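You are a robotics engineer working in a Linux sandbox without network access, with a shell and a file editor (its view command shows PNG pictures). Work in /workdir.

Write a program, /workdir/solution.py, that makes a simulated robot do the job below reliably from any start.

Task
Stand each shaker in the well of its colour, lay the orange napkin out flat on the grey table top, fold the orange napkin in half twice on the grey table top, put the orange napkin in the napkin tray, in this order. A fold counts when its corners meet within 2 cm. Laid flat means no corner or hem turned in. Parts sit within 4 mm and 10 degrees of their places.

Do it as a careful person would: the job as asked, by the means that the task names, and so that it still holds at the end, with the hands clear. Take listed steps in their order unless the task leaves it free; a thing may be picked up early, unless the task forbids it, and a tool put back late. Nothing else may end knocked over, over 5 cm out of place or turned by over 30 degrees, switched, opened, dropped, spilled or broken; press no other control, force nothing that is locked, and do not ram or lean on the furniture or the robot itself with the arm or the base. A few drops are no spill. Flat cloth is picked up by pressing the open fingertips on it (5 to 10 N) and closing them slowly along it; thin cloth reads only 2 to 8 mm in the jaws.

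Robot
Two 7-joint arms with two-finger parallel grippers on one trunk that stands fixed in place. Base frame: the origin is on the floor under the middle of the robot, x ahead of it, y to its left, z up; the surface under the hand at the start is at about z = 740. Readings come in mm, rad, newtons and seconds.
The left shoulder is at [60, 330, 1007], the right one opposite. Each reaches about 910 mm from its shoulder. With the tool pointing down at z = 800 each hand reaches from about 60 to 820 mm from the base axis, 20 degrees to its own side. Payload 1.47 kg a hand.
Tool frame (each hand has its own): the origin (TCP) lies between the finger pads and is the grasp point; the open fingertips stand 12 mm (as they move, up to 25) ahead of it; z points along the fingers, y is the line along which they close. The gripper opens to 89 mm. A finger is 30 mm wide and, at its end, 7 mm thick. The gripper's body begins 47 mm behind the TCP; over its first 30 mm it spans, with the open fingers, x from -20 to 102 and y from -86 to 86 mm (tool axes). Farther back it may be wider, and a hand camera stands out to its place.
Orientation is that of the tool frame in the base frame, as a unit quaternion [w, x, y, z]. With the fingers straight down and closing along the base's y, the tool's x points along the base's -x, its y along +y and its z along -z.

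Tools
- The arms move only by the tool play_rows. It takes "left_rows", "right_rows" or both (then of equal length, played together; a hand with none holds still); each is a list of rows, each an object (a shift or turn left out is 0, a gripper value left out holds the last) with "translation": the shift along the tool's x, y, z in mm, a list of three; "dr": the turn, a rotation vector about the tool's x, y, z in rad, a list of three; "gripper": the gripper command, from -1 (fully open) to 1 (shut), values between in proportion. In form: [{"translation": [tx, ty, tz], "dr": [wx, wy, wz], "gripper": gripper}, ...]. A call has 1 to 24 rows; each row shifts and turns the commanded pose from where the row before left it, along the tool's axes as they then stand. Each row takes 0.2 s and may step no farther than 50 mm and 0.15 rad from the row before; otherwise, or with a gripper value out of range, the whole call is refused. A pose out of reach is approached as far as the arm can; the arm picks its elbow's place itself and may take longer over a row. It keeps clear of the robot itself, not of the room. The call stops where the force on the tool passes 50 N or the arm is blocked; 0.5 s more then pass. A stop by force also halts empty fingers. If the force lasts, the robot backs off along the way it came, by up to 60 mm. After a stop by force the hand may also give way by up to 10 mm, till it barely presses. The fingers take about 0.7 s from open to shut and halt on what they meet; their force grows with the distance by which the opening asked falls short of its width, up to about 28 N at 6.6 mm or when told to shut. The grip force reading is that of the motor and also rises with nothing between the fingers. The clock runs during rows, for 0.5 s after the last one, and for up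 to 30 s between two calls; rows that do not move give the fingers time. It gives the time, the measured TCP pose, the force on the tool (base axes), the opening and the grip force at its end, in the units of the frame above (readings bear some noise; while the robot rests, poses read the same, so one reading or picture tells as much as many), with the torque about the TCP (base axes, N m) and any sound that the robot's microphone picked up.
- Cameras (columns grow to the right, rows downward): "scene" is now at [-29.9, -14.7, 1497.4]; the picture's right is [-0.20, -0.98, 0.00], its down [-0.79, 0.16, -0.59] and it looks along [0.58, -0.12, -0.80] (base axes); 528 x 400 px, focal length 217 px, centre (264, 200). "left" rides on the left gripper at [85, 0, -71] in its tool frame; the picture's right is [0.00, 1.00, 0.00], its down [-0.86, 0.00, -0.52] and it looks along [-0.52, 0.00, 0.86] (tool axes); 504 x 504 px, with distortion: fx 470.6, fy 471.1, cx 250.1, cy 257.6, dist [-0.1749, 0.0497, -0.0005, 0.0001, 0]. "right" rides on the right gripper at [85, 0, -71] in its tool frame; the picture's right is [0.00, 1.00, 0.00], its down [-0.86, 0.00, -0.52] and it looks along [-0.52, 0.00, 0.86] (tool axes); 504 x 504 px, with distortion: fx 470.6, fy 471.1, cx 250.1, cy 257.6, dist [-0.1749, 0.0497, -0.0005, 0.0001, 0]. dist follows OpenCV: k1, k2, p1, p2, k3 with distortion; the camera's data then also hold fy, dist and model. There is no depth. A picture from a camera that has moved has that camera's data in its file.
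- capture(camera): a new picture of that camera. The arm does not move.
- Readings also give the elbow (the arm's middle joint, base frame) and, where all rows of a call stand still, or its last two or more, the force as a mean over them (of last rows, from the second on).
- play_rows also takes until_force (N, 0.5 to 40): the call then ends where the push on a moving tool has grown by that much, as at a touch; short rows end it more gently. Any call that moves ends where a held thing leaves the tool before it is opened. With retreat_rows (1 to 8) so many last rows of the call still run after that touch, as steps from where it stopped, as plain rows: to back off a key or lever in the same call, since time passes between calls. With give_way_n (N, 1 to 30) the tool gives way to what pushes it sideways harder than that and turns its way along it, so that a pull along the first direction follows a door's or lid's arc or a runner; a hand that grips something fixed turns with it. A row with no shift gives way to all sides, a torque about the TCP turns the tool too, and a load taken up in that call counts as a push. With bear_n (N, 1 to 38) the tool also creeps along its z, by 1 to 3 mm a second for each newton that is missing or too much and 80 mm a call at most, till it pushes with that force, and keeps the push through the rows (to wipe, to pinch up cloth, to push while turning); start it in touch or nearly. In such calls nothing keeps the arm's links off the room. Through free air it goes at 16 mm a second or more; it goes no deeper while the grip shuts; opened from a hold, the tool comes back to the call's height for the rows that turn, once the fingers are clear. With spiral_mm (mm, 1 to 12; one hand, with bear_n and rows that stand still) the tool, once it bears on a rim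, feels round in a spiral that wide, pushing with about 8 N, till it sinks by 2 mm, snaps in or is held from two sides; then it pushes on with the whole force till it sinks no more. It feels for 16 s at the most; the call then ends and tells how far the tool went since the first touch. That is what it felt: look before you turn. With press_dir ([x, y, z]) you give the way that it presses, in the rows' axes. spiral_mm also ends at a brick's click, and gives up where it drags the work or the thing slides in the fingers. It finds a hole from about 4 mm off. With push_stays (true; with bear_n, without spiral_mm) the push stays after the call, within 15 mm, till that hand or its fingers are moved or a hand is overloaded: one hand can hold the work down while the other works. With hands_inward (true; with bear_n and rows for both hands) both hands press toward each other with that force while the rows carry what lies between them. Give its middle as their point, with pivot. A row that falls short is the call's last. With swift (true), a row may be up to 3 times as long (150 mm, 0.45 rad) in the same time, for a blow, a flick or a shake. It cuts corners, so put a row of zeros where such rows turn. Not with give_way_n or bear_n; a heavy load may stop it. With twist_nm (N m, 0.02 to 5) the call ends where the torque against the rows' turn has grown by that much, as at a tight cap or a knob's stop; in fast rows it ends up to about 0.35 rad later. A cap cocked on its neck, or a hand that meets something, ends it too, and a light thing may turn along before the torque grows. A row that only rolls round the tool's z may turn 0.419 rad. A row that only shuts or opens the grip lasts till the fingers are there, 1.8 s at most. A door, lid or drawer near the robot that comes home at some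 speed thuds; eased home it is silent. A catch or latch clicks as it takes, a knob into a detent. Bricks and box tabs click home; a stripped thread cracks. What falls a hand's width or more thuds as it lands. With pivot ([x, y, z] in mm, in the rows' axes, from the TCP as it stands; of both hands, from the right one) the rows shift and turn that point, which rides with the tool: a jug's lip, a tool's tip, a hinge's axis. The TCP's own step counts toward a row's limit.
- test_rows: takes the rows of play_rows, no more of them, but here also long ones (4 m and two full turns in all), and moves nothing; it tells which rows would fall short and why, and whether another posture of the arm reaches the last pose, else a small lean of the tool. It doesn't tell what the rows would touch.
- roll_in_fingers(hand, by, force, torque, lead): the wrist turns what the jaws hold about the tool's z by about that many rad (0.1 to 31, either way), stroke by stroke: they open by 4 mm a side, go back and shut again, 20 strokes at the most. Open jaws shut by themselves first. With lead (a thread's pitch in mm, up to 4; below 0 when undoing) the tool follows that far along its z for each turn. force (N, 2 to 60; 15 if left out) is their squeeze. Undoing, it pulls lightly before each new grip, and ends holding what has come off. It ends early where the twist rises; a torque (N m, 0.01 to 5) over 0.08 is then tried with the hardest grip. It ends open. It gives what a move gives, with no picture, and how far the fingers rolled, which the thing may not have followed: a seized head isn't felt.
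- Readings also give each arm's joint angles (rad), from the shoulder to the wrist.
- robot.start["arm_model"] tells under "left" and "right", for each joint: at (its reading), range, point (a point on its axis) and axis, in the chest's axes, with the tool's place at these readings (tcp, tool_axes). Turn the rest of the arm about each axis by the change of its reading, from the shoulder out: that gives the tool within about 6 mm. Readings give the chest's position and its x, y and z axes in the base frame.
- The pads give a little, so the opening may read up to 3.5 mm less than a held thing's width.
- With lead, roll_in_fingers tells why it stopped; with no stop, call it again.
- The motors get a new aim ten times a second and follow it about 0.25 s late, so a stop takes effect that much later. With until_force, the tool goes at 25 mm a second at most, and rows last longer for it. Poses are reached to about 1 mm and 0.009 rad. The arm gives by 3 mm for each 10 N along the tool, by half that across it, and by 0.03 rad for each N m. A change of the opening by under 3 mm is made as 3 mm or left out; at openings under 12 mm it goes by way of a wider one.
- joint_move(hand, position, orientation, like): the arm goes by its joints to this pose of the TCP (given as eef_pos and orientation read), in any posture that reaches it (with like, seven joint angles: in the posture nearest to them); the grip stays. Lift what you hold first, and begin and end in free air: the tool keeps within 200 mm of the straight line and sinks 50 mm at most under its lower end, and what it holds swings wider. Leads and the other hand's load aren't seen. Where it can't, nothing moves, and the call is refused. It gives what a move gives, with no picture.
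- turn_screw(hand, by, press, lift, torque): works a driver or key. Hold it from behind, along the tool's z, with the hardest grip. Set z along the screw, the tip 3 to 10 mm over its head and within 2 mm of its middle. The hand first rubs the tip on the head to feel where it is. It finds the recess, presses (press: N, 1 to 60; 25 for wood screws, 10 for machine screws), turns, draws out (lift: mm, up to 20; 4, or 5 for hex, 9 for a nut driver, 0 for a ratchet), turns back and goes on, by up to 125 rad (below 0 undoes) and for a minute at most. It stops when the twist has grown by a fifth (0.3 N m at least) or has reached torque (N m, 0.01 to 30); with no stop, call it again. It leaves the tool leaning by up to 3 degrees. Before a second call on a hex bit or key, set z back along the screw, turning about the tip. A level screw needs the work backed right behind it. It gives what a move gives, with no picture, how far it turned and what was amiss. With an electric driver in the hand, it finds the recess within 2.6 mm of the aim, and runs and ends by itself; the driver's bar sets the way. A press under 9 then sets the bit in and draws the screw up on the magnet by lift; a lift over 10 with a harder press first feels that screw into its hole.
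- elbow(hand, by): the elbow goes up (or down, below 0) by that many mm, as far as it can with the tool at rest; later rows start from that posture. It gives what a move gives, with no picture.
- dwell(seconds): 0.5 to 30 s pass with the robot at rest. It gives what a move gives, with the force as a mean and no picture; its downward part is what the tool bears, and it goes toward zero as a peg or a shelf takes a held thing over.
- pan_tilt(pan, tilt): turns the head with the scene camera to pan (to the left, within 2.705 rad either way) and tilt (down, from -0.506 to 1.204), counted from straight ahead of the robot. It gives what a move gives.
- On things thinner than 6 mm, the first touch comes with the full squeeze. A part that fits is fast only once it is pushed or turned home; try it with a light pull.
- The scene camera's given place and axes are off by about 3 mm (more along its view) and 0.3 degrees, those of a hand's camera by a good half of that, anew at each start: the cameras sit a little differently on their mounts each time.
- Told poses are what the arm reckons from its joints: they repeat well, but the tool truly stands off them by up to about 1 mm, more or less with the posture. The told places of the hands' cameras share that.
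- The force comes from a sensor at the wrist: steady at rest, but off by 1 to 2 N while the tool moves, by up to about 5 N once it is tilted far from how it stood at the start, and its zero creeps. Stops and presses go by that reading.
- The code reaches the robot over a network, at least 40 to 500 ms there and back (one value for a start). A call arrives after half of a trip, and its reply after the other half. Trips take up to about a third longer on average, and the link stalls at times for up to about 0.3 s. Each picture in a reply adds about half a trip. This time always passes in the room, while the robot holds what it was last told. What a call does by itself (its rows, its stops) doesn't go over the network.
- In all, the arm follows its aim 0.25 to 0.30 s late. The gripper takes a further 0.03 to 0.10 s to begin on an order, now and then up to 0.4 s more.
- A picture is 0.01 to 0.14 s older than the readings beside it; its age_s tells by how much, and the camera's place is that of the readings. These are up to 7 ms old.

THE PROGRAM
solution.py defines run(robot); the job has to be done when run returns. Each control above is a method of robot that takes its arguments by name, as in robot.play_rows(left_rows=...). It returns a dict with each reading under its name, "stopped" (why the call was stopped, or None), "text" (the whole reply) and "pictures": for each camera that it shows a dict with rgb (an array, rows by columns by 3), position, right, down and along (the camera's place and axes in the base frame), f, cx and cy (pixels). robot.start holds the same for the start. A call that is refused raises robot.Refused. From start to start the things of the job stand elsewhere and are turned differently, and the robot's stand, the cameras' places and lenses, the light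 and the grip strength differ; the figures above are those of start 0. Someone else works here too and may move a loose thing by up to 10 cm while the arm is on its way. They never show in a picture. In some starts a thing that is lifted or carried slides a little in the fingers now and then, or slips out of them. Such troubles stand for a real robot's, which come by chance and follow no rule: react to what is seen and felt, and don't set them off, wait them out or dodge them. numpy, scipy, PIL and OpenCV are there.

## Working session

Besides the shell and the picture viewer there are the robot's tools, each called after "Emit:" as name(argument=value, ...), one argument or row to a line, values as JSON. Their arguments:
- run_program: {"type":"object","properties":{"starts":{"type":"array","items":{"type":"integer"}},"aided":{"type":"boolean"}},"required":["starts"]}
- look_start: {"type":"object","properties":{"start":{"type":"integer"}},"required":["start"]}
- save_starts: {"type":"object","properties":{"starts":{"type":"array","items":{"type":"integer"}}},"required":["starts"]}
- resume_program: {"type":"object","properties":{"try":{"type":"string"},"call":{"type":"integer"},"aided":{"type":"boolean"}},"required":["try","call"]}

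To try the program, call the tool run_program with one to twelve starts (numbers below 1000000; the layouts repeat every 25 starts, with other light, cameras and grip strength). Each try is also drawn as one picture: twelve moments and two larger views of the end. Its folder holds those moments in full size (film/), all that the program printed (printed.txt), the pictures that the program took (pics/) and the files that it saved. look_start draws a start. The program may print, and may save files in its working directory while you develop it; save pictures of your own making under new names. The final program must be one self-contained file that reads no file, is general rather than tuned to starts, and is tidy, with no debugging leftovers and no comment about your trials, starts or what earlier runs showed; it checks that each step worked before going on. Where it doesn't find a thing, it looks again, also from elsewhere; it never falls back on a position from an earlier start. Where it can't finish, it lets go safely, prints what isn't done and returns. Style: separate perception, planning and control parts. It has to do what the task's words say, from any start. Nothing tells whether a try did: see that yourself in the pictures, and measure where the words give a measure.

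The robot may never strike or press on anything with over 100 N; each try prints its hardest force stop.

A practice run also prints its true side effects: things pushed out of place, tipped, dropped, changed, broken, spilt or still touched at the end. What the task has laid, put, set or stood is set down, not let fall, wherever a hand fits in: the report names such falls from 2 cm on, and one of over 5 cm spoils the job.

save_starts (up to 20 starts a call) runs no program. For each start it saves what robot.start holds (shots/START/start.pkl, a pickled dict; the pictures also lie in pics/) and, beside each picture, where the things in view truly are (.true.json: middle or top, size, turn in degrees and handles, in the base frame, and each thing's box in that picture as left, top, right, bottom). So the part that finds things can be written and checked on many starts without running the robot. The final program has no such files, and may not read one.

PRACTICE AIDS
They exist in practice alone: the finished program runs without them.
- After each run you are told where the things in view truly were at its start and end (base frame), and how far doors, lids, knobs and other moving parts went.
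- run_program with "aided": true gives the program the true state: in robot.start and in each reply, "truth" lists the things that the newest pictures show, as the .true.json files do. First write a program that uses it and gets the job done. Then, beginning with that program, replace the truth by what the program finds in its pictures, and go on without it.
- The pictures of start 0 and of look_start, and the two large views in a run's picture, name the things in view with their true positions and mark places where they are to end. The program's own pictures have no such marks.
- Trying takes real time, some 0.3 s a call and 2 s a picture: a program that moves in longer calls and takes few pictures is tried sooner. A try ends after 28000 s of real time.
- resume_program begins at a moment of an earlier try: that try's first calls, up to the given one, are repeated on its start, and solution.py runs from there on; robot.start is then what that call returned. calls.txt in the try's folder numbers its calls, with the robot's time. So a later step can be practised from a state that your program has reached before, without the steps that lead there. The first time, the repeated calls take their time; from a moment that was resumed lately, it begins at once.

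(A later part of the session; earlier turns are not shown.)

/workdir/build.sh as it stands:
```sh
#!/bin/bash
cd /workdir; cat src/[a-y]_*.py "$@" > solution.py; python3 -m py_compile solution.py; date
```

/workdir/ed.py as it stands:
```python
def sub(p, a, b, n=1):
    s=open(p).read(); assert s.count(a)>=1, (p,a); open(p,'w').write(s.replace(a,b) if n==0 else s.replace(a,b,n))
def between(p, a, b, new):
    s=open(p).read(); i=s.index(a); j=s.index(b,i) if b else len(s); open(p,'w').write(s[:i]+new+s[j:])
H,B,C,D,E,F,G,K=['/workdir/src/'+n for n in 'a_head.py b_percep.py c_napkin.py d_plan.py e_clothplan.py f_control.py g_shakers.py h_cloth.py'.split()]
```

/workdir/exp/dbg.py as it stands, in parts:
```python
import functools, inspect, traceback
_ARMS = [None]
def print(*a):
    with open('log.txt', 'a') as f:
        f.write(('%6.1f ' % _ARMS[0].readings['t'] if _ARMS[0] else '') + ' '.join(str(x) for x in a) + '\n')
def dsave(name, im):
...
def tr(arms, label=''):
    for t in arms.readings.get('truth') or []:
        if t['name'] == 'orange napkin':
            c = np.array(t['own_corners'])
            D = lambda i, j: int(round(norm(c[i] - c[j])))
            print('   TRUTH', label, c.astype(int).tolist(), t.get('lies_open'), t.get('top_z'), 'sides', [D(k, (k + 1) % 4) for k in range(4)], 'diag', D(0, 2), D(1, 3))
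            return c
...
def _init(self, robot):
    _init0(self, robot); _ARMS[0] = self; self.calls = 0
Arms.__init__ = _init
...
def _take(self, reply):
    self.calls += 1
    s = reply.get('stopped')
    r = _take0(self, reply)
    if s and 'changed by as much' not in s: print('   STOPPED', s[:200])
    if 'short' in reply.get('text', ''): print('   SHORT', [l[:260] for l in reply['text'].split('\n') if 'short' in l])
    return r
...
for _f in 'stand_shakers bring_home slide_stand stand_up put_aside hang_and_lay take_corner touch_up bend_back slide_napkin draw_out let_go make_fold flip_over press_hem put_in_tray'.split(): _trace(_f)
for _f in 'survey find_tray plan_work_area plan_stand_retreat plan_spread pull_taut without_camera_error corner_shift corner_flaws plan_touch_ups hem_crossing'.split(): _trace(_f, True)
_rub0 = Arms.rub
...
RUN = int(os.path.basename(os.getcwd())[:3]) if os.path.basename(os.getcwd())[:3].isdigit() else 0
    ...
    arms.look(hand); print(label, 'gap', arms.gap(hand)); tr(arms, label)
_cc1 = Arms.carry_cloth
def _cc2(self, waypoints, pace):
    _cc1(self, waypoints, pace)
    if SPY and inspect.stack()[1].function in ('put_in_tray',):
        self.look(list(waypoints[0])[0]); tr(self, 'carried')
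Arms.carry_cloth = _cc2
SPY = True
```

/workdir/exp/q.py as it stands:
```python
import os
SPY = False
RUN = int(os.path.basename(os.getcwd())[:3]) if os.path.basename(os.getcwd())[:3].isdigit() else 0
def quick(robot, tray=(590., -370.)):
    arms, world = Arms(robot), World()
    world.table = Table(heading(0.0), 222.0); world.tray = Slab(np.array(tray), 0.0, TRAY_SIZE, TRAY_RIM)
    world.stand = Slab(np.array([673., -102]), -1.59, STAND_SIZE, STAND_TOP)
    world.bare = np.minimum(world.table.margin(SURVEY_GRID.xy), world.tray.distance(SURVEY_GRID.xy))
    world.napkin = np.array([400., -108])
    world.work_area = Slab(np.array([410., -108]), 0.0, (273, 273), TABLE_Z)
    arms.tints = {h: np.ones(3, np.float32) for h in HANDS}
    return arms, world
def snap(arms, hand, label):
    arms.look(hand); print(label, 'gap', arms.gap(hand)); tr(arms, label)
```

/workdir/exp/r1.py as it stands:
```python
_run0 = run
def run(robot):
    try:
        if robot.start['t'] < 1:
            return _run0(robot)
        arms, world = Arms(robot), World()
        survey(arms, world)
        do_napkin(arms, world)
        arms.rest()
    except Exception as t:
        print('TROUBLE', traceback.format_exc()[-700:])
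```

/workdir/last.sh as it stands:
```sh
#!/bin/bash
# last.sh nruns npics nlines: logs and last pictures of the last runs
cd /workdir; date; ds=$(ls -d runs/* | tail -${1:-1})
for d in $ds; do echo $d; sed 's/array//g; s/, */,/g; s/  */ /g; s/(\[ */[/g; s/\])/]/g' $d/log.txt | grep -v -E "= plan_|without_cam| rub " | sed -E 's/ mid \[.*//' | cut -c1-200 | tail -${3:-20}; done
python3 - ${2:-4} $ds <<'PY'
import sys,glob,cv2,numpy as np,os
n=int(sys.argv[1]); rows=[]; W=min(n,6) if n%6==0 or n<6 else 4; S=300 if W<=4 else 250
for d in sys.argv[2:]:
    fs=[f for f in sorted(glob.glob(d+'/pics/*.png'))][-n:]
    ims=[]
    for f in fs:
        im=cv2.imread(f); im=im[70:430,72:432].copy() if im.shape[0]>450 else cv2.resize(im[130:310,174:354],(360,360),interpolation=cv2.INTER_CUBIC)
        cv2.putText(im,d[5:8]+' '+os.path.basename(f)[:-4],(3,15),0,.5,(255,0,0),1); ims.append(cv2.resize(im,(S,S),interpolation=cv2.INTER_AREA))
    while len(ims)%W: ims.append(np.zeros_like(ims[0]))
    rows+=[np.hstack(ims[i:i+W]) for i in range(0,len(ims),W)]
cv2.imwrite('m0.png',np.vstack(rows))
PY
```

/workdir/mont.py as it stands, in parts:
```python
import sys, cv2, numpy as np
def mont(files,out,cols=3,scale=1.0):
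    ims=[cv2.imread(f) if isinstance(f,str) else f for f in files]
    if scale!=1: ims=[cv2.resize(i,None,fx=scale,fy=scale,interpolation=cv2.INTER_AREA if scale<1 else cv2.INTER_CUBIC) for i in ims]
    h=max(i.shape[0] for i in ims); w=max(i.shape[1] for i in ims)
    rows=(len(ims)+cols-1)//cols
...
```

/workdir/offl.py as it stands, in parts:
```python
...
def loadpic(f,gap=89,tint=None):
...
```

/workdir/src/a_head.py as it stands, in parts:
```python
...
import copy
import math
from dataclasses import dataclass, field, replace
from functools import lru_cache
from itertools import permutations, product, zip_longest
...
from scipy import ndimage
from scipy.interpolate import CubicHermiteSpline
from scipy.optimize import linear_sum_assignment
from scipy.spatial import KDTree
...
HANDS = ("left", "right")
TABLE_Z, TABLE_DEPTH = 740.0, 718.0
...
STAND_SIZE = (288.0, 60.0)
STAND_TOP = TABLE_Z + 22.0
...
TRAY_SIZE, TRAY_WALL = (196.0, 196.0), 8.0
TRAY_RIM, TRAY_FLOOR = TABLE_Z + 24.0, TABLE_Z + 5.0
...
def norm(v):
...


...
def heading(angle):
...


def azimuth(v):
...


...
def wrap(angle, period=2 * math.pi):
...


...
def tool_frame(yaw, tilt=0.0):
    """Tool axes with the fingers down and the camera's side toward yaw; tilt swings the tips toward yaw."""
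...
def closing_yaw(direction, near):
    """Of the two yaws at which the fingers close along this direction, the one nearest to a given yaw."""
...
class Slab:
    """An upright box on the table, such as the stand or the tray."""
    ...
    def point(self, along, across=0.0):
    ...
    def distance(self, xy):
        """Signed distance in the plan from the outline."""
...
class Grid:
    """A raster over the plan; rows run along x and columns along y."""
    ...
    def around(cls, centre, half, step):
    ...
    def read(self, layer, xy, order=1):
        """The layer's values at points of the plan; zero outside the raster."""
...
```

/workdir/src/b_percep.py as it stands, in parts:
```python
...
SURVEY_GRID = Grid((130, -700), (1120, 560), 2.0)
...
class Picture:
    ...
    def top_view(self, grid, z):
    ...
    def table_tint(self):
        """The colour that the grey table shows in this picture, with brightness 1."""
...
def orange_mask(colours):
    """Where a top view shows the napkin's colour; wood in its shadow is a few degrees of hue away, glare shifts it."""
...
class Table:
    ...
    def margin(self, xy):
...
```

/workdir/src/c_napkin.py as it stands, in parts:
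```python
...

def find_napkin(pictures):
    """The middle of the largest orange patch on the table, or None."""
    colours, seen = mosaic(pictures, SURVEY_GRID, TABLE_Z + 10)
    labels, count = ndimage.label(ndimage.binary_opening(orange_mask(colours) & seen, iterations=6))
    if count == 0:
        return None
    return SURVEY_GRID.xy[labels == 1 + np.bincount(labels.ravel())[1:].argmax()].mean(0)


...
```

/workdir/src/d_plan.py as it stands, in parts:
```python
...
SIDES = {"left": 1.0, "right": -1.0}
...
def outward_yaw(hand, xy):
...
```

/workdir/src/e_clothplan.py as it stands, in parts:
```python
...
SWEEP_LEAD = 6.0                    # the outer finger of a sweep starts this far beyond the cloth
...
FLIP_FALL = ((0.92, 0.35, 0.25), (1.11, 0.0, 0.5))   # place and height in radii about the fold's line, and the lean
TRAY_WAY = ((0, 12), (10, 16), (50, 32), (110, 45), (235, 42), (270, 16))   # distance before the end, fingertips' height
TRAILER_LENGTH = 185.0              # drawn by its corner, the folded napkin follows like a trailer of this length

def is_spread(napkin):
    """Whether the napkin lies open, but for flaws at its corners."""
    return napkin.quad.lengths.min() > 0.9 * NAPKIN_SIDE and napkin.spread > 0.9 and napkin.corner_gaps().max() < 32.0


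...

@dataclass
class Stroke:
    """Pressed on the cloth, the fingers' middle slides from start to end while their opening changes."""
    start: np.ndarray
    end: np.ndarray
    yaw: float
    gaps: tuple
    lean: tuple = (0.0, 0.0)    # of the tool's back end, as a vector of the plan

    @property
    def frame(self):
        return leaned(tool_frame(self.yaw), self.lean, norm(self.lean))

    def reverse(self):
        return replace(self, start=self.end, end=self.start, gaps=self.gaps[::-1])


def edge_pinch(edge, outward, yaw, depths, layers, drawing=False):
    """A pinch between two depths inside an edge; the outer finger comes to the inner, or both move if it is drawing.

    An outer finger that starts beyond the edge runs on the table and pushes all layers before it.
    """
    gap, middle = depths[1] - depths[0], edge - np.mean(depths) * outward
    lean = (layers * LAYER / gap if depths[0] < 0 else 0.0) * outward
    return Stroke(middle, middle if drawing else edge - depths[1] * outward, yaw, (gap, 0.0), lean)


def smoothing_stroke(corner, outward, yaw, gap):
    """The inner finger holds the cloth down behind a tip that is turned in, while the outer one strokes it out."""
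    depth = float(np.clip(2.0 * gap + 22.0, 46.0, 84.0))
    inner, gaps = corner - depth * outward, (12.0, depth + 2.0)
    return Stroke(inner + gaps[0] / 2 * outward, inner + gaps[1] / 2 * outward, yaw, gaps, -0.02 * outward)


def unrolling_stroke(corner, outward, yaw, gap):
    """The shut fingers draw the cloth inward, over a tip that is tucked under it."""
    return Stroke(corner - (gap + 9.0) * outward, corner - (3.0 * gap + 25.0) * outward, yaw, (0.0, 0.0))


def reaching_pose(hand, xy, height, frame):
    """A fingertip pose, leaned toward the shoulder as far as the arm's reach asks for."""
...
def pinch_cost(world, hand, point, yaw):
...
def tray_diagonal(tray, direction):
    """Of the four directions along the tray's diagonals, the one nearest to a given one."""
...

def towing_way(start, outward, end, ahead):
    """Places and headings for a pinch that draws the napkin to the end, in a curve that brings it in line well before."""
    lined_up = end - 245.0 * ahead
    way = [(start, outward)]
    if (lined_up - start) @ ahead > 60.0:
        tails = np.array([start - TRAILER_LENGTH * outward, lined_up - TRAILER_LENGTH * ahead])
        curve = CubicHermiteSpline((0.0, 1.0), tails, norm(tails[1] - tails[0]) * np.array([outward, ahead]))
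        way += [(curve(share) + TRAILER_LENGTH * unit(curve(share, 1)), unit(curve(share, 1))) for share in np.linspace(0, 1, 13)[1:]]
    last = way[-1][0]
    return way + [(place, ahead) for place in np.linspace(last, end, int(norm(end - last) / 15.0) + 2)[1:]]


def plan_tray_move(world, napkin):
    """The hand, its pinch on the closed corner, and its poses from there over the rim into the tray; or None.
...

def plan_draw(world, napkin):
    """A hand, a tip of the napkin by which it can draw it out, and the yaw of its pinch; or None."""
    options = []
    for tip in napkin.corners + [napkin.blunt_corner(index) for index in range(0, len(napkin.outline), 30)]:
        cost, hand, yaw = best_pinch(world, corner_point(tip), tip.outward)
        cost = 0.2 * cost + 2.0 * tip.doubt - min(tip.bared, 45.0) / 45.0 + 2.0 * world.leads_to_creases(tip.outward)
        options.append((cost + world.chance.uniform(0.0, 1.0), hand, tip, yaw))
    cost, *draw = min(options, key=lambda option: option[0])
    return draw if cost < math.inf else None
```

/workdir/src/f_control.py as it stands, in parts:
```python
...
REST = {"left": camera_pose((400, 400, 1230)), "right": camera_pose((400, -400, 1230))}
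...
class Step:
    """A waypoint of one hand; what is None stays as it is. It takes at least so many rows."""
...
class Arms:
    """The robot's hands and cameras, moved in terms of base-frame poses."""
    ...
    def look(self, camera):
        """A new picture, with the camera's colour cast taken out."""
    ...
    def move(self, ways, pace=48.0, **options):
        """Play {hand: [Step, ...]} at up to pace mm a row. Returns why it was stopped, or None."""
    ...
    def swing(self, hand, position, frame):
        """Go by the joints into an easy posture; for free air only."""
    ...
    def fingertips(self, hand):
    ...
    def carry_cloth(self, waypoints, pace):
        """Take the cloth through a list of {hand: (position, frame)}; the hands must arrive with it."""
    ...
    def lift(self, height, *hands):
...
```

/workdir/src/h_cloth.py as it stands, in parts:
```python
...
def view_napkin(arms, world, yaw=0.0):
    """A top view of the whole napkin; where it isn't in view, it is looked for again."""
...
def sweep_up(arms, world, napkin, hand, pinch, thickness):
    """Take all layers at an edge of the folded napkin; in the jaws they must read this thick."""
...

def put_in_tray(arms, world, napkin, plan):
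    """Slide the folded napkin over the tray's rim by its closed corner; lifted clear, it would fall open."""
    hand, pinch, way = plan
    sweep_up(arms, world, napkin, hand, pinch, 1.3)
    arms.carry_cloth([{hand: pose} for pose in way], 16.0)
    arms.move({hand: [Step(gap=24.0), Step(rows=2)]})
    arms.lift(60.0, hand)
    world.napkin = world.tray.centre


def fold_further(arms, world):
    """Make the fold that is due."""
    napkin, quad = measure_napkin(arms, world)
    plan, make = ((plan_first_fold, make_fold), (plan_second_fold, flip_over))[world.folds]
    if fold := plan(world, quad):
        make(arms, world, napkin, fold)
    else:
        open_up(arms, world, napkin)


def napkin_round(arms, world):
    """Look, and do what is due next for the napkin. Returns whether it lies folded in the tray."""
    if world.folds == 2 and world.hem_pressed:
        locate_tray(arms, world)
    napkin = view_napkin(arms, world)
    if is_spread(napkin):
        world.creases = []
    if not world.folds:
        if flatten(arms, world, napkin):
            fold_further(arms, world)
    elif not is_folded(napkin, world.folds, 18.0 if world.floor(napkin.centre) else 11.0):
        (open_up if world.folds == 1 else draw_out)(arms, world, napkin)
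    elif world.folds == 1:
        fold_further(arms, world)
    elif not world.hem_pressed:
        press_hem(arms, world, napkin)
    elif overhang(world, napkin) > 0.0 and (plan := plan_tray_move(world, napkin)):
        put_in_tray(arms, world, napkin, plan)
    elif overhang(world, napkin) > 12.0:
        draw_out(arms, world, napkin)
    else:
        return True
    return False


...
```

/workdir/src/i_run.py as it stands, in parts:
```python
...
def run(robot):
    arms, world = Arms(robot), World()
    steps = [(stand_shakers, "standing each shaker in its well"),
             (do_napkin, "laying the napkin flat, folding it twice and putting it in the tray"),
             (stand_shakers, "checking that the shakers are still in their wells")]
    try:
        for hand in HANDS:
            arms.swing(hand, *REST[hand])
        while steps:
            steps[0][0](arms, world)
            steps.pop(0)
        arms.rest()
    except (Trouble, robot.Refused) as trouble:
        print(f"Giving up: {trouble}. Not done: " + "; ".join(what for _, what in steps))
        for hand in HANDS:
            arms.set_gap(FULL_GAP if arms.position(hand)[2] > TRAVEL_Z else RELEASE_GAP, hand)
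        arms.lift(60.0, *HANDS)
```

View /workdir/m0.png

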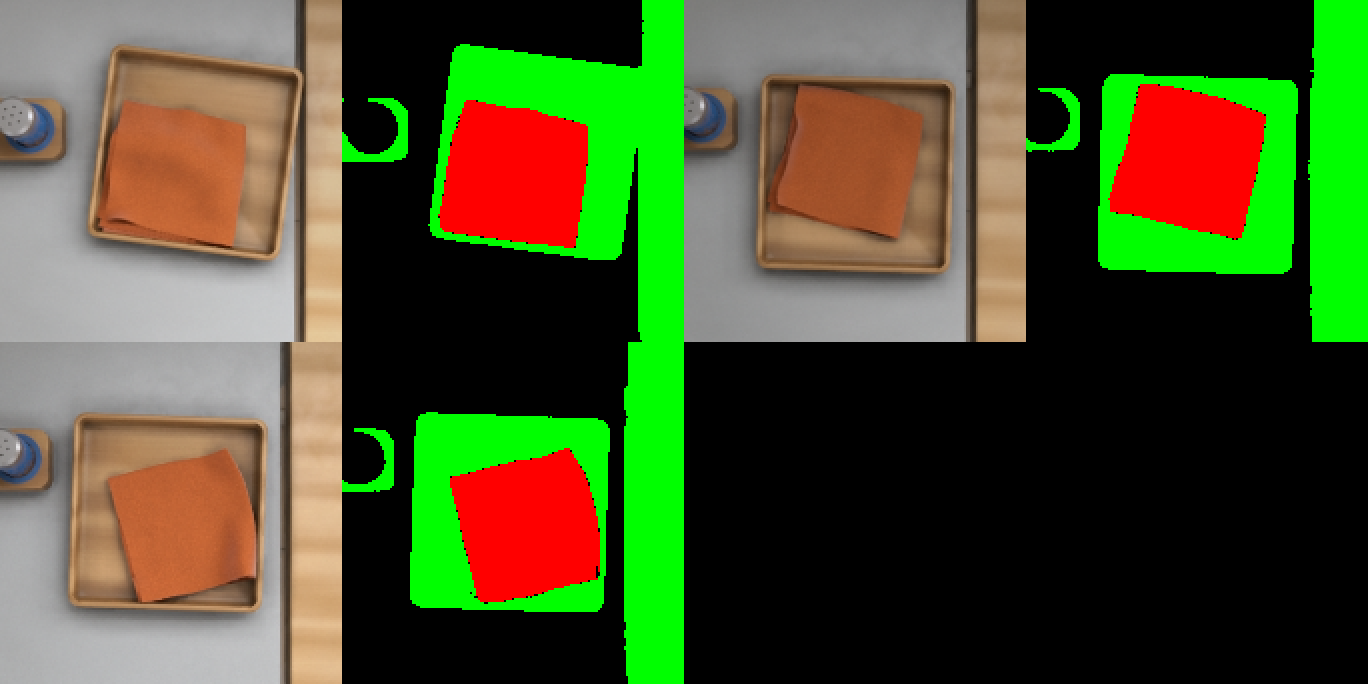

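```bash
cd /workdir && cp -r src src_bak9 && python3 - <<'EOF'
from ed import *
sub(H,"from scipy.interpolate import CubicHermiteSpline\n","")
between(E,"TRAY_WAY = ","\n\ndef is_spread",'''TRAY_WAY = ((0, 12), (10, 16), (50, 34), (110, 50), (170, 50), (232, 44), (255, 16))   # distance before the end, fingertips' height
TRAY_CHECKS = (232, 170, 110)       # there the hand is turned so that the napkin trails in line
''')
between(E,"def towing_way","def plan_draw",'''@dataclass
class Tow:
    """One hand draws the folded napkin sideways onto the tray's diagonal, and then along it over the rim."""
    hand: str
    pinch: Stroke
    end: np.ndarray
    ahead: np.ndarray
    run: float              # the fingertips meet the diagonal this far before their end

    @property
    def stations(self):
        return [self.run] + [before for before, _ in TRAY_WAY[::-1] if before < self.run]

    def pose(self, before, twist):
        return reaching_pose(self.hand, self.end - before * self.ahead, np.interp(before, *zip(*TRAY_WAY)),
                             tool_frame(closing_yaw(self.ahead, self.pinch.yaw) + twist))


def plan_tow(world, napkin):
    """The way into the tray, or None. All layers hang together at the closed corner alone, so it leads."""
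    tray, quad = world.tray, napkin.quad
    outward = max(map(quad.diagonal, range(4)), key=world.leads_to_creases)
    ahead = tray_diagonal(tray, outward)
    run, least = max((tray.centre - quad.centre) @ ahead, 0.0), TRAY_WAY[-1][0]

    def room(run):
        way = np.vstack([np.linspace(end, tray.centre - run * ahead, 8) for end in (quad.centre, tray.centre - least * ahead)])
        return min(SURVEY_GRID.read(world.bare, way).min(), 100.0) + run / 100

    if tray.distance(quad.centre) > 0:
        run = max(np.arange(least, max(run, least) + 1, 10.0), key=room)
    tip = quad.centre + ((napkin.outline - quad.centre) @ outward).max() * outward
    depth = CORNER_DEPTHS[min(world.misses, len(CORNER_DEPTHS) - 1)]
    for hand in sorted(HANDS, key=lambda hand: -SIDES[hand] * (quad.centre + tray.centre)[1]):
        pinch = edge_pinch(tip, outward, closing_yaw(outward, outward_yaw(hand, tray.centre)), (-SWEEP_LEAD, depth), 4)
        if pinch_cost(world, hand, pinch.start, pinch.yaw) < math.inf:
            return Tow(hand, pinch, tray.centre + (norm(pinch.end - quad.centre) + 6.0) * ahead, ahead, run)
    return None


''')
between(K,"def put_in_tray","def fold_further",'''def put_in_tray(arms, world, napkin, tow):
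    """Slide the folded napkin over the tray's rim by its closed corner; lifted clear, it would fall open."""
    hand, twist = tow.hand, 0.0
    sweep_up(arms, world, napkin, hand, tow.pinch, 1.3)
    arms.lift(18.0, hand)
    for before in tow.stations:
        arms.carry_cloth([{hand: tow.pose(before, twist)}], 16.0)
        if before in TRAY_CHECKS:
            twist = np.clip(twist - trailing_angle(arms.look("scene"), arms.fingertips(hand)[:2], tow.ahead), -0.8, 0.8)
            arms.carry_cloth([{hand: tow.pose(before, twist)}], 16.0)
    arms.move({hand: [Step(gap=24.0), Step(rows=2)]})
    arms.lift(60.0, hand)
    world.napkin = world.tray.centre


''')
sub(K,'''(plan := plan_tray_move(world, napkin)):
        put_in_tray(arms, world, napkin, plan)''','''(tow := plan_tow(world, napkin)):
        put_in_tray(arms, world, napkin, tow)''')
sub(C,"def find_napkin",'''def trailing_angle(picture, pinch, ahead):
    """By how much the napkin that trails behind a pinch is turned from this direction; zero if too little of it shows."""
    grid = Grid.around(pinch, 190, 2.0)
    colours, seen = picture.top_view(grid, TABLE_Z + 8.0)
    offsets = pinch - grid.xy[ndimage.binary_opening(orange_mask(colours) & seen, iterations=3)]
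    distances = np.linalg.norm(offsets, axis=1)
    tail = offsets[(distances > 100.0) & (distances < 190.0) & (offsets @ ahead > 0.2 * distances)]
    return wrap(azimuth(tail.mean(0)) - azimuth(ahead)) if len(tail) * grid.step ** 2 > 2500.0 else 0.0


def find_napkin''')
s=open('exp/dbg.py').read()
s=s.replace("    self.calls += 1\n","    self.calls += 1\n    if reply.get('t', 0) > self.t0 + CAP: raise Cap()\n").replace("self.calls = 0","self.calls = 0; self.t0 = robot.start['t']")
s=s.replace("_ARMS = [None]\n","_ARMS = [None]\nCAP = 800\nclass Cap(BaseException): pass\n")
s=s.replace("plan_touch_ups hem_crossing'","plan_touch_ups hem_crossing trailing_angle'")
s=s.replace("    if SPY and inspect.stack()[1].function in ('put_in_tray',):\n        self.look(list(waypoints[0])[0]); tr(self, 'carried')\n","")
s=s[:s.index("_cc1 = Arms.carry_cloth")]
s+='''_ta0 = trailing_angle
def trailing_angle(picture, pinch, ahead):
    r = _ta0(picture, pinch, ahead); c = tr(_ARMS[0], 'tow %s' % pinch)
    if c is not None: print('   true angle %.2f' % wrap(azimuth(pinch - c.mean(0)[:2]) - azimuth(ahead)))
    return r
'''
open('exp/dbg.py','w').write(s)
s=open('exp/r1.py').read().replace("except Exception as t","except BaseException as t"); open('exp/r1.py','w').write(s)
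open('exp/e83.py','w').write('''def run(robot):
    global CORNER_DEPTHS
    arms, world = quick(robot)
    world.tray = Slab(np.array((676., -423)), -0.03, TRAY_SIZE, TRAY_RIM)
    world.stand = Slab(np.array([735., -155.]), -1.57, STAND_SIZE, STAND_TOP)
    world.work_area = Slab(np.array((442., -132)), 0.0, (273, 273), TABLE_Z)
    world.bare = np.minimum(world.table.margin(SURVEY_GRID.xy), world.tray.distance(SURVEY_GRID.xy))
    world.napkin, world.creases = world.work_area.point(0, 70), [np.array([1., 0]), np.array([0., -1])]
    CORNER_DEPTHS = ({70: 36.}.get(RUN, 27.),)
    try:
        napkin = view_napkin(arms, world)
        put_in_tray(arms, world, napkin, plan_tow(world, napkin))
        view_napkin(arms, world); ttr(arms)
    except Exception as t:
        print('TROUBLE', traceback.format_exc()[-700:])
''')
EOF
./build.sh exp/dbg.py exp/q.py exp/e83.py
```

```text
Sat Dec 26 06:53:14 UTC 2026
```

Emit:
resume_program(
  try="064_start22",
  call=208,
  aided=true,
)

```text
start 22: the program ran to its end; ended at 415 s after 27 calls; force stops 0; side effects: none; picture: runs/070_start22/film.png
truly, at the start (base frame, mm): cruet stand middle [735.0, -155.0, 751.0], turned -90.0 degrees; paprika shaker middle [634.0, -156.0, 772.0], turned -97.0 degrees; garlic shaker middle [863.0, -182.0, 772.0], turned 147.0 degrees; parsley shaker middle [725.0, 56.0, 772.0], turned -86.0 degrees; pepper shaker middle [546.0, -161.0, 772.0], turned -33.0 degrees; sea salt shaker middle [576.0, -86.0, 772.0], turned 7.0 degrees; orange napkin middle [398.0, -393.0, 757.0], its own corners [[376.0, -305.0, 748.0], [326.0, -451.0, 745.0], [402.0, -476.0, 741.0], [475.0, -295.0, 741.0]], 36% lying open; grey table top top [630.0, 125.0, 740.0], turned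 90.0 degrees; napkin tray top [679.0, -423.0, 745.0], turned -92.0 degrees; napkin tray middle [679.0, -423.0, 752.0], turned -92.0 degrees; teal t-shirt middle [541.0, 260.0, 742.0], its own corners (two of the hem, then the upper outer ends) [[309.0, 94.0, 742.0], [309.0, 427.0, 742.0], [656.0, 513.0, 743.0], [656.0, 8.0, 743.0]], the middle of its top edge [744.0, 260.0, 742.0], 100% lying open
truly, at the end (base frame, mm): cruet stand middle [735.0, -155.0, 751.0], turned -90.0 degrees; paprika shaker middle [736.0, -42.0, 780.0], turned -91.0 degrees; garlic shaker middle [735.0, -99.0, 780.0], turned -145.0 degrees; parsley shaker middle [735.0, -155.0, 780.0], turned -52.0 degrees; pepper shaker middle [735.0, -210.0, 780.0], turned 17.0 degrees; sea salt shaker middle [736.0, -268.0, 780.0], turned 47.0 degrees; orange napkin middle [664.0, -419.0, 748.0], its own corners [[594.0, -360.0, 749.0], [598.0, -355.0, 749.0], [601.0, -364.0, 761.0], [592.0, -364.0, 749.0]], 26% lying open; grey table top top [630.0, 125.0, 740.0], turned 90.0 degrees; napkin tray top [679.0, -423.0, 745.0], turned -92.0 degrees; napkin tray middle [679.0, -423.0, 752.0], turned -92.0 degrees; teal t-shirt middle [541.0, 260.0, 742.0], its own corners (two of the hem, then the upper outer ends) [[309.0, 94.0, 742.0], [309.0, 427.0, 742.0], [656.0, 513.0, 743.0], [656.0, 8.0, 743.0]], the middle of its top edge [744.0, 260.0, 742.0], 100% lying open; folded teal t-shirt middle [475.0, 641.0, 771.0], turned -89.0 degrees
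```

```bash
cd /workdir && ./last.sh 1 4 40 | grep -v carry
```

```text
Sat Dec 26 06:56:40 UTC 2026
runs/070_start22
 382.5 n0382.png area 0.251 len [139.5 137.3 133.6 133.9] gaps [4.2 5.2 0.8 0.1] dents [3.9 1.4 1.2 3.6] rum 661
 382.5 TRUTH [[377,15,744],[382,21,744],[383,6,761],[376,10,743]] 0.26 761.0 sides [8,23,20,5] diag 20 13
 382.5 > put_in_tray call 2 []
 399.0 = trailing_angle 0.0
 399.0 TRUTH tow [ 561.2 -301.3] [[430,-242,744],[433,-236,744],[438,-248,759],[431,-247,742]] 0.23 801.0 sides [7,20,18,5] diag 18 11
 399.0 true angle 0.39
 401.4 = trailing_angle 0.4578778050534913
 401.4 TRUTH tow [ 604.3 -346.8] [[468,-296,744],[470,-290,744],[475,-300,758],[470,-300,742]] 0.23 807.0 sides [6,18,17,5] diag 16 10
 401.4 true angle 0.45
 404.3 = trailing_angle 0.1748163857791396
 404.3 TRUTH tow [ 644.9 -390.8] [[515,-306,742],[518,-300,743],[520,-306,749],[516,-311,741]] 0.23 806.0 sides [7,9,10,5] diag 9 11
 404.3 true angle 0.23
 414.5 n0414.png area 0.260 len [142. 138.3 134.2 138.4] gaps [3.9 5.5 0.4 0.7] dents [1.4 1.6 0.8 0.8] rum 422
 414.5 TRUTH [[594,-360,749],[598,-355,749],[601,-364,761],[592,-364,749]] 0.26 761.0 sides [6,15,15,4] diag 14 11
 414.5 TROUBLE Traceback (most recent call last):
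 File "solution.py",line 2513,in run
 view_napkin(arms,world); ttr(arms)
 ^^^
NameError: name 'ttr' is not defined. Did you mean: 'tr'?
```

```bash
cd /workdir && cat > t44.py <<'EOF'
from offl import *
from mont import mont
ims=[]
for f,c in zip(sorted(glob.glob('runs/070_start22/pics/*scene.png'))[-3:],[(561,-301),(604,-347),(645,-391)]):
    p=loadpic(f); g=Grid.around(c,190,2.0); col,seen=p.top_view(g,748); o=orange_mask(col)
    print(f,p.table_tint()*100,trailing_angle(p,np.array(c),heading(-.815)))
    ims+=[cv2.resize((np.clip(x,0,1)*255).astype(np.uint8)[::-1,::-1,::-1].copy(),None,fx=1.5,fy=1.5,interpolation=0) for x in (col,np.dstack([o,o,o]).astype(float))]
ims.append(cv2.resize(cv2.imread(sorted(glob.glob('runs/070_start22/pics/*right.png'))[-1])[100:400,100:400],ims[0].shape[:2]))
mont(ims,'m0.png',4,1)
EOF
python3 t44.py
```

```text
runs/070_start22/pics/262_scene.png [100. 100. 100.] 0.0
runs/070_start22/pics/265_scene.png [100.  100.   99.9] 0.0
runs/070_start22/pics/268_scene.png [100.  100.1  99.9] 0.17063565304402628
```

View /workdir/m0.png

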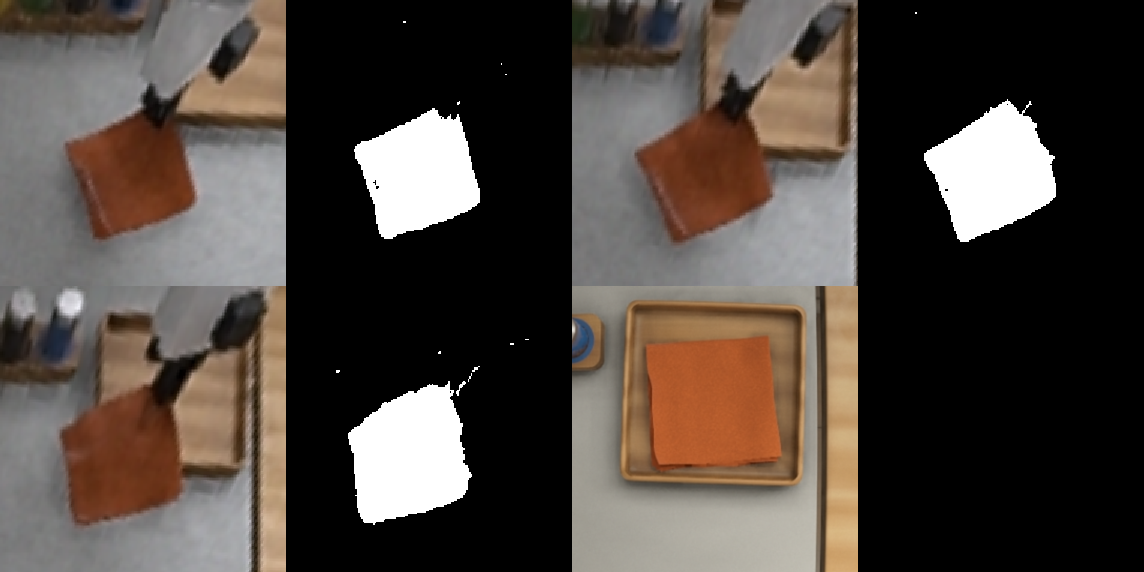

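```bash
cd /workdir && python3 - <<'EOF'
from ed import *
sub(C,"(distances > 100.0) & (distances < 190.0)","(distances > 80.0) & (distances < 190.0)")
sub(H,"import math\n","import math\nfrom contextlib import suppress\n")
sub('/workdir/src/i_run.py',"""        for hand in HANDS:
            arms.swing(hand, *REST[hand])
""","""        for hand in HANDS:
            with suppress(Trouble):
                arms.swing(hand, *REST[hand])
""")
EOF
python3 t44.py; ./build.sh exp/dbg.py exp/r1.py
```

```text
runs/070_start22/pics/262_scene.png [100. 100. 100.] 0.3964355692920938
runs/070_start22/pics/265_scene.png [100.  100.   99.9] 0.3934310017117122
runs/070_start22/pics/268_scene.png [100.  100.1  99.9] 0.1982545798545301
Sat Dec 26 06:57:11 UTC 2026
```

Emit:
run_program(
  starts=[37,34,26,45,48,43,40,33],
  aided=true,
)

```text
start 37: the program ran to its end; ended at 619 s after 292 calls; force stops 0; side effects: none; picture: runs/071_start37/film.png
truly, at the start (base frame, mm): cruet stand middle [672.0, -203.0, 751.0], turned -88.0 degrees; paprika shaker middle [768.0, -151.0, 772.0], turned -132.0 degrees; garlic shaker middle [847.0, -157.0, 772.0], turned -164.0 degrees; parsley shaker middle [504.0, -286.0, 772.0], turned -68.0 degrees; pepper shaker middle [542.0, -194.0, 772.0], turned -106.0 degrees; sea salt shaker middle [594.0, -84.0, 772.0], turned -30.0 degrees; orange napkin middle [350.0, -409.0, 754.0], its own corners [[337.0, -328.0, 741.0], [250.0, -456.0, 763.0], [376.0, -502.0, 741.0], [440.0, -330.0, 741.0]], 39% lying open; grey table top top [580.0, 75.0, 740.0], turned 90.0 degrees; napkin tray top [610.0, -473.0, 745.0], turned -88.0 degrees; folded teal t-shirt middle [425.0, 590.0, 771.0], turned -89.0 degrees;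 napkin tray middle [610.0, -473.0, 752.0], turned -88.0 degrees; folded teal t-shirt middle [435.0, 595.0, 750.0], turned -91.0 degrees; teal t-shirt middle [491.0, 210.0, 742.0], its own corners (two of the hem, then the upper outer ends) [[260.0, 44.0, 742.0], [259.0, 377.0, 742.0], [606.0, 463.0, 743.0], [606.0, -42.0, 743.0]], the middle of its top edge [694.0, 210.0, 742.0], 100% lying open
truly, at the end (base frame, mm): cruet stand middle [672.0, -203.0, 751.0], turned -88.0 degrees; paprika shaker middle [668.0, -90.0, 780.0], turned -133.0 degrees; garlic shaker middle [670.0, -146.0, 780.0], turned -96.0 degrees; parsley shaker middle [671.0, -203.0, 780.0], turned -2.0 degrees; pepper shaker middle [674.0, -260.0, 780.0], turned 174.0 degrees; sea salt shaker middle [676.0, -315.0, 780.0], turned -114.0 degrees; orange napkin middle [602.0, -480.0, 748.0], its own corners [[529.0, -427.0, 746.0], [529.0, -424.0, 747.0], [529.0, -433.0, 764.0], [528.0, -431.0, 746.0]], 26% lying open; grey table top top [580.0, 75.0, 740.0], turned 90.0 degrees; napkin tray top [610.0, -473.0, 745.0], turned -88.0 degrees; folded teal t-shirt middle [425.0, 590.0, 771.0], turned -89.0 degrees; folded teal t-shirt middle [435.0, 595.0, 750.0], turned -91.0 degrees; teal t-shirt middle [491.0, 210.0, 742.0], its own corners (two of the hem, then the upper outer ends) [[260.0, 44.0, 742.0], [259.0, 377.0, 742.0], [606.0, 463.0, 743.0], [606.0, -42.0, 743.0]], the middle of its top edge [694.0, 210.0, 742.0], 100% lying open

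start 34: the program ran to its end; ended at 658 s after 317 calls; force stops 0; side effects: none; picture: runs/071_start34/film.png
truly, at the start (base frame, mm): cruet stand middle [649.0, -193.0, 751.0], turned -6.0 degrees; paprika shaker middle [706.0, -105.0, 772.0], turned -100.0 degrees; garlic shaker middle [508.0, -56.0, 772.0], turned 15.0 degrees; parsley shaker middle [557.0, 16.0, 772.0], turned -12.0 degrees; pepper shaker middle [802.0, -61.0, 772.0], turned 115.0 degrees; sea salt shaker middle [625.0, 29.0, 772.0], turned 90.0 degrees; orange napkin middle [382.0, -374.0, 754.0], its own corners [[335.0, -281.0, 741.0], [318.0, -434.0, 744.0], [413.0, -469.0, 741.0], [411.0, -260.0, 741.0]], 37% lying open; grey table top top [580.0, 175.0, 740.0], turned 90.0 degrees; napkin tray top [630.0, -361.0, 745.0], turned -88.0 degrees; napkin tray middle [630.0, -361.0, 752.0], turned -88.0 degrees; teal t-shirt middle [491.0, 310.0, 742.0], its own corners (two of the hem, then the upper outer ends) [[259.0, 144.0, 742.0], [259.0, 477.0, 742.0], [606.0, 563.0, 743.0], [606.0, 58.0, 743.0]], the middle of its top edge [694.0, 310.0, 742.0], 100% lying open; thumb nut middle [595.0, -715.0, 748.0], turned 90.0 degrees
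truly, at the end (base frame, mm): cruet stand middle [649.0, -193.0, 751.0], turned -6.0 degrees; paprika shaker middle [706.0, -105.0, 772.0], turned -100.0 degrees; garlic shaker middle [508.0, -56.0, 772.0], turned 15.0 degrees; parsley shaker middle [557.0, 16.0, 772.0], turned -12.0 degrees; pepper shaker middle [679.0, 9.0, 758.0], turned 9.0 degrees; sea salt shaker middle [762.0, -206.0, 780.0], turned 68.0 degrees; orange napkin middle [382.0, -374.0, 754.0], its own corners [[335.0, -281.0, 741.0], [318.0, -434.0, 744.0], [413.0, -469.0, 741.0], [411.0, -260.0, 741.0]], 37% lying open; grey table top top [580.0, 175.0, 740.0], turned 90.0 degrees; napkin tray top [630.0, -361.0, 745.0], turned -88.0 degrees; napkin tray middle [630.0, -361.0, 752.0], turned -88.0 degrees

start 26: the program ran to its end; ended at 523 s after 300 calls; force stops 0; side effects: none; picture: runs/071_start26/film.png
truly, at the start (base frame, mm): cruet stand middle [817.0, -14.0, 751.0], turned 105.0 degrees; paprika shaker middle [675.0, -195.0, 772.0], turned -58.0 degrees; garlic shaker middle [471.0, -95.0, 772.0], turned 173.0 degrees; parsley shaker middle [412.0, 44.0, 772.0], turned -62.0 degrees; pepper shaker middle [517.0, -167.0, 772.0], turned -38.0 degrees; sea salt shaker middle [566.0, -36.0, 772.0], turned -143.0 degrees; orange napkin middle [370.0, -376.0, 753.0], its own corners [[298.0, -302.0, 741.0], [289.0, -447.0, 743.0], [497.0, -477.0, 749.0], [439.0, -286.0, 741.0]], 47% lying open; grey table top top [580.0, 175.0, 740.0], turned 90.0 degrees; napkin tray top [598.0, -349.0, 745.0], turned -93.0 degrees; napkin tray middle [598.0, -349.0, 752.0], turned -93.0 degrees; teal t-shirt middle [491.0, 310.0, 742.0], its own corners (two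 of the hem, then the upper outer ends) [[260.0, 143.0, 742.0], [260.0, 476.0, 742.0], [606.0, 562.0, 743.0], [606.0, 58.0, 743.0]], the middle of its top edge [694.0, 310.0, 742.0], 100% lying open
truly, at the end (base frame, mm): cruet stand middle [817.0, -14.0, 751.0], turned 105.0 degrees; paprika shaker middle [846.0, -121.0, 780.0], turned -56.0 degrees; garlic shaker middle [832.0, -67.0, 780.0], turned 163.0 degrees; parsley shaker middle [817.0, -13.0, 780.0], turned -85.0 degrees; pepper shaker middle [803.0, 40.0, 780.0], turned -51.0 degrees; sea salt shaker middle [788.0, 95.0, 780.0], turned -155.0 degrees; orange napkin middle [370.0, -376.0, 753.0], its own corners [[298.0, -302.0, 741.0], [289.0, -447.0, 743.0], [497.0, -477.0, 749.0], [439.0, -286.0, 741.0]], 47% lying open; grey table top top [580.0, 175.0, 740.0], turned 90.0 degrees; napkin tray top [598.0, -349.0, 745.0], turned -93.0 degrees

start 45: the program ran to its end; ended at 787 s after 437 calls; force stops 0; side effects: none; picture: runs/071_start45/film.png
truly, at the start (base frame, mm): cruet stand middle [695.0, -110.0, 751.0], turned -88.0 degrees; paprika shaker middle [574.0, -117.0, 772.0], turned -105.0 degrees; garlic shaker middle [572.0, -193.0, 772.0], turned -164.0 degrees; parsley shaker middle [476.0, -32.0, 772.0], turned -50.0 degrees; pepper shaker middle [838.0, -66.0, 772.0], turned 27.0 degrees; sea salt shaker middle [415.0, -137.0, 772.0], turned -69.0 degrees; orange napkin middle [366.0, -341.0, 753.0], its own corners [[312.0, -240.0, 741.0], [284.0, -396.0, 743.0], [419.0, -432.0, 748.0], [405.0, -233.0, 741.0]], 42% lying open; grey table top top [580.0, 175.0, 740.0], turned 90.0 degrees; napkin tray top [590.0, -370.0, 745.0], turned -90.0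 degrees; teal t-shirt middle [491.0, 310.0, 742.0], its own corners (two of the hem, then the upper outer ends) [[259.0, 144.0, 742.0], [259.0, 477.0, 742.0], [606.0, 563.0, 743.0], [606.0, 58.0, 743.0]], the middle of its top edge [694.0, 310.0, 742.0], 100% lying open; napkin tray middle [590.0, -370.0, 752.0], turned -90.0 degrees
truly, at the end (base frame, mm): cruet stand middle [696.0, -110.0, 751.0], turned -88.0 degrees; paprika shaker middle [691.0, 3.0, 780.0], turned -91.0 degrees; garlic shaker middle [693.0, -54.0, 780.0], turned -116.0 degrees; parsley shaker middle [695.0, -109.0, 780.0], turned -16.0 degrees; pepper shaker middle [698.0, -166.0, 780.0], turned 82.0 degrees; sea salt shaker middle [701.0, -222.0, 780.0], turned -147.0 degrees; orange napkin middle [585.0, -360.0, 749.0], its own corners [[532.0, -295.0, 757.0], [533.0, -299.0, 757.0], [522.0, -291.0, 746.0], [525.0, -290.0, 749.0]], 26% lying open; grey table top top [580.0, 175.0, 740.0], turned 90.0 degrees; napkin tray top [590.0, -370.0, 745.0], turned -90.0 degrees; teal t-shirt middle [491.0, 310.0, 742.0], its own corners (two of the hem, then the upper outer ends) [[259.0, 144.0, 742.0], [259.0, 477.0, 742.0], [606.0, 563.0, 743.0], [606.0, 58.0, 743.0]], the middle of its top edge [694.0, 310.0, 742.0], 100% lying open; napkin tray middle [590.0, -370.0, 752.0], turned -90.0 degrees

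start 48: the program ran to its end; ended at 801 s after 413 calls; force stops 0; side effects: none; picture: runs/071_start48/film.png
truly, at the start (base frame, mm): cruet stand middle [867.0, 118.0, 751.0], turned -35.0 degrees; paprika shaker middle [687.0, 47.0, 772.0], turned -78.0 degrees; garlic shaker middle [617.0, -63.0, 772.0], turned -15.0 degrees; parsley shaker middle [661.0, 165.0, 772.0], turned 148.0 degrees; pepper shaker middle [554.0, 37.0, 772.0], turned 97.0 degrees; sea salt shaker middle [476.0, 172.0, 772.0], turned 56.0 degrees; orange napkin middle [458.0, -216.0, 755.0], its own corners [[406.0, -155.0, 741.0], [416.0, -294.0, 742.0], [513.0, -300.0, 741.0], [493.0, -86.0, 741.0]], 38% lying open; grey table top top [680.0, 325.0, 740.0], turned 90.0 degrees; napkin tray top [711.0, -220.0, 745.0], turned -92.0 degrees; teal t-shirt middle [591.0, 460.0, 742.0], its own corners (two of the hem, then the upper outer ends) [[359.0, 294.0, 742.0], [359.0, 627.0, 742.0], [706.0, 713.0, 743.0], [706.0, 208.0, 743.0]], the middle of its top edge [794.0, 460.0, 742.0], 100% lying open; napkin tray middle [711.0, -220.0, 752.0], turned -92.0 degrees
truly, at the end (base frame, mm): cruet stand middle [869.0, 122.0, 751.0], turned -36.0 degrees; paprika shaker middle [778.0, 187.0, 780.0], turned -68.0 degrees; garlic shaker middle [824.0, 156.0, 780.0], turned 4.0 degrees; parsley shaker middle [869.0, 121.0, 780.0], turned 144.0 degrees; pepper shaker middle [915.0, 90.0, 780.0], turned 97.0 degrees; sea salt shaker middle [960.0, 56.0, 780.0], turned 37.0 degrees; orange napkin middle [481.0, 60.0, 742.0], its own corners [[344.0, -69.0, 741.0], [589.0, -68.0, 741.0], [612.0, 188.0, 741.0], [365.0, 184.0, 741.0]], 96% lying open; grey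 table top top [680.0, 325.0, 740.0], turned 90.0 degrees; napkin tray middle [711.0, -220.0, 752.0], turned -92.0 degrees; teal t-shirt middle [591.0, 460.0, 742.0], its own corners (two of the hem, then the upper outer ends) [[359.0, 294.0, 742.0], [359.0, 627.0, 742.0], [706.0, 713.0, 743.0], [706.0, 208.0, 742.0]], the middle of its top edge [794.0, 460.0, 742.0], 100% lying open

start 43: the program ran to its end; ended at 802 s after 419 calls; force stops 0; side effects: none; picture: runs/071_start43/film.png
truly, at the start (base frame, mm): cruet stand middle [876.0, 118.0, 751.0], turned 45.0 degrees; paprika shaker middle [593.0, 105.0, 772.0], turned -43.0 degrees; garlic shaker middle [689.0, -5.0, 772.0], turned -81.0 degrees; parsley shaker middle [706.0, 187.0, 772.0], turned -30.0 degrees; pepper shaker middle [678.0, 123.0, 772.0], turned 90.0 degrees; sea salt shaker middle [563.0, 280.0, 772.0], turned 175.0 degrees; orange napkin middle [463.0, -144.0, 753.0], its own corners [[393.0, -52.0, 750.0], [374.0, -214.0, 743.0], [541.0, -239.0, 741.0], [505.0, -91.0, 741.0]], 42% lying open; grey table top top [680.0, 375.0, 740.0], turned 90.0 degrees; napkin tray top [690.0, -170.0, 745.0], turned -90.0 degrees
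truly, at the end (base frame, mm): cruet stand middle [885.0, 113.0, 751.0], turned 45.0 degrees; paprika shaker middle [807.0, 35.0, 780.0], turned -61.0 degrees; garlic shaker middle [847.0, 73.0, 780.0], turned -104.0 degrees; parsley shaker middle [885.0, 113.0, 780.0], turned -42.0 degrees; pepper shaker middle [925.0, 154.0, 780.0], turned 38.0 degrees; sea salt shaker middle [964.0, 194.0, 780.0], turned 156.0 degrees; orange napkin middle [677.0, -164.0, 748.0], its own corners [[611.0, -101.0, 746.0], [611.0, -101.0, 747.0], [611.0, -103.0, 755.0], [609.0, -106.0, 746.0]], 26% lying open; grey table top top [680.0, 375.0, 740.0], turned 90.0 degrees; napkin tray top [690.0, -170.0, 745.0], turned -90.0 degrees; napkin tray middle [690.0, -170.0, 752.0], turned -90.0 degrees

start 40: the program ran to its end; ended at 530 s after 334 calls; force stops 0; side effects: none; picture: runs/071_start40/film.png
truly, at the start (base frame, mm): cruet stand middle [798.0, -27.0, 751.0], turned -78.0 degrees; paprika shaker middle [464.0, 8.0, 772.0], turned 76.0 degrees; garlic shaker middle [484.0, -54.0, 772.0], turned -36.0 degrees; parsley shaker middle [693.0, -147.0, 772.0], turned 38.0 degrees; pepper shaker middle [596.0, -107.0, 772.0], turned 129.0 degrees; sea salt shaker middle [634.0, 21.0, 772.0], turned 114.0 degrees; orange napkin middle [352.0, -369.0, 755.0], its own corners [[284.0, -275.0, 741.0], [269.0, -435.0, 743.0], [406.0, -472.0, 741.0], [417.0, -303.0, 741.0]], 39% lying open; grey table top top [580.0, 175.0, 740.0], turned 90.0 degrees; napkin tray top [698.0, -356.0, 745.0], turned -100.0 degrees; napkin tray middle [698.0, -356.0, 752.0], turned -100.0 degrees
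truly, at the end (base frame, mm): cruet stand middle [798.0, -27.0, 751.0], turned -78.0 degrees; paprika shaker middle [774.0, 82.0, 780.0], turned 66.0 degrees; garlic shaker middle [786.0, 28.0, 780.0], turned -8.0 degrees; parsley shaker middle [798.0, -27.0, 780.0], turned 44.0 degrees; pepper shaker middle [811.0, -82.0, 780.0], turned 171.0 degrees; sea salt shaker middle [822.0, -137.0, 780.0], turned 157.0 degrees; orange napkin middle [352.0, -369.0, 755.0], its own corners [[284.0, -275.0, 741.0], [269.0, -435.0, 743.0], [406.0, -472.0, 741.0], [417.0, -303.0, 741.0]], 39% lying open; grey table top top [580.0, 175.0, 740.0], turned 90.0 degrees; napkin tray top [698.0, -356.0, 745.0], turned -100.0 degrees

start 33: the program ran to its end; ended at 801 s after 452 calls; force stops 0; side effects: none; picture: runs/071_start33/film.png
truly, at the start (base frame, mm): cruet stand middle [731.0, -108.0, 751.0], turned -89.0 degrees; paprika shaker middle [835.0, 47.0, 772.0], turned 73.0 degrees; garlic shaker middle [525.0, -190.0, 772.0], turned 99.0 degrees; parsley shaker middle [554.0, 44.0, 772.0], turned -7.0 degrees; pepper shaker middle [593.0, -205.0, 772.0], turned -55.0 degrees; sea salt shaker middle [493.0, -56.0, 772.0], turned 16.0 degrees; orange napkin middle [414.0, -328.0, 755.0], its own corners [[353.0, -253.0, 741.0], [361.0, -400.0, 742.0], [493.0, -409.0, 741.0], [452.0, -224.0, 741.0]], 39% lying open; grey table top top [630.0, 175.0, 740.0], turned 90.0 degrees; napkin tray top [640.0, -370.0, 745.0], turned -90.0 degrees; napkin tray middle [640.0, -370.0, 752.0], turned -90.0 degrees; teal t-shirt middle [541.0, 310.0, 742.0], its own corners (two of the hem, then the upper outer ends) [[309.0, 144.0, 742.0], [309.0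, 477.0, 742.0], [656.0, 563.0, 743.0], [656.0, 58.0, 743.0]], the middle of its top edge [744.0, 310.0, 742.0], 100% lying open
truly, at the end (base frame, mm): cruet stand middle [731.0, -108.0, 751.0], turned -89.0 degrees; paprika shaker middle [728.0, 3.0, 780.0], turned 65.0 degrees; garlic shaker middle [729.0, -52.0, 780.0], turned 144.0 degrees; parsley shaker middle [731.0, -108.0, 780.0], turned 25.0 degrees; pepper shaker middle [732.0, -164.0, 780.0], turned 6.0 degrees; sea salt shaker middle [734.0, -220.0, 780.0], turned 53.0 degrees; orange napkin middle [435.0, -66.0, 742.0], its own corners [[302.0, -196.0, 756.0], [327.0, 42.0, 741.0], [571.0, 73.0, 741.0], [561.0, -195.0, 741.0]], 98% lying open; grey table top top [630.0, 175.0, 740.0], turned 90.0 degrees; napkin tray top [640.0, -370.0, 745.0], turned -90.0 degrees; napkin tray middle [640.0, -370.0, 752.0], turned -90.0 degrees; teal t-shirt middle [535.0, 297.0, 742.0], its own corners (two of the hem, then the upper outer ends) [[316.0, 119.0, 742.0], [296.0, 452.0, 742.0], [638.0, 554.0, 742.0], [660.0, 50.0, 742.0]], the middle of its top edge [737.0, 306.0, 742.0], 100% lying open
```

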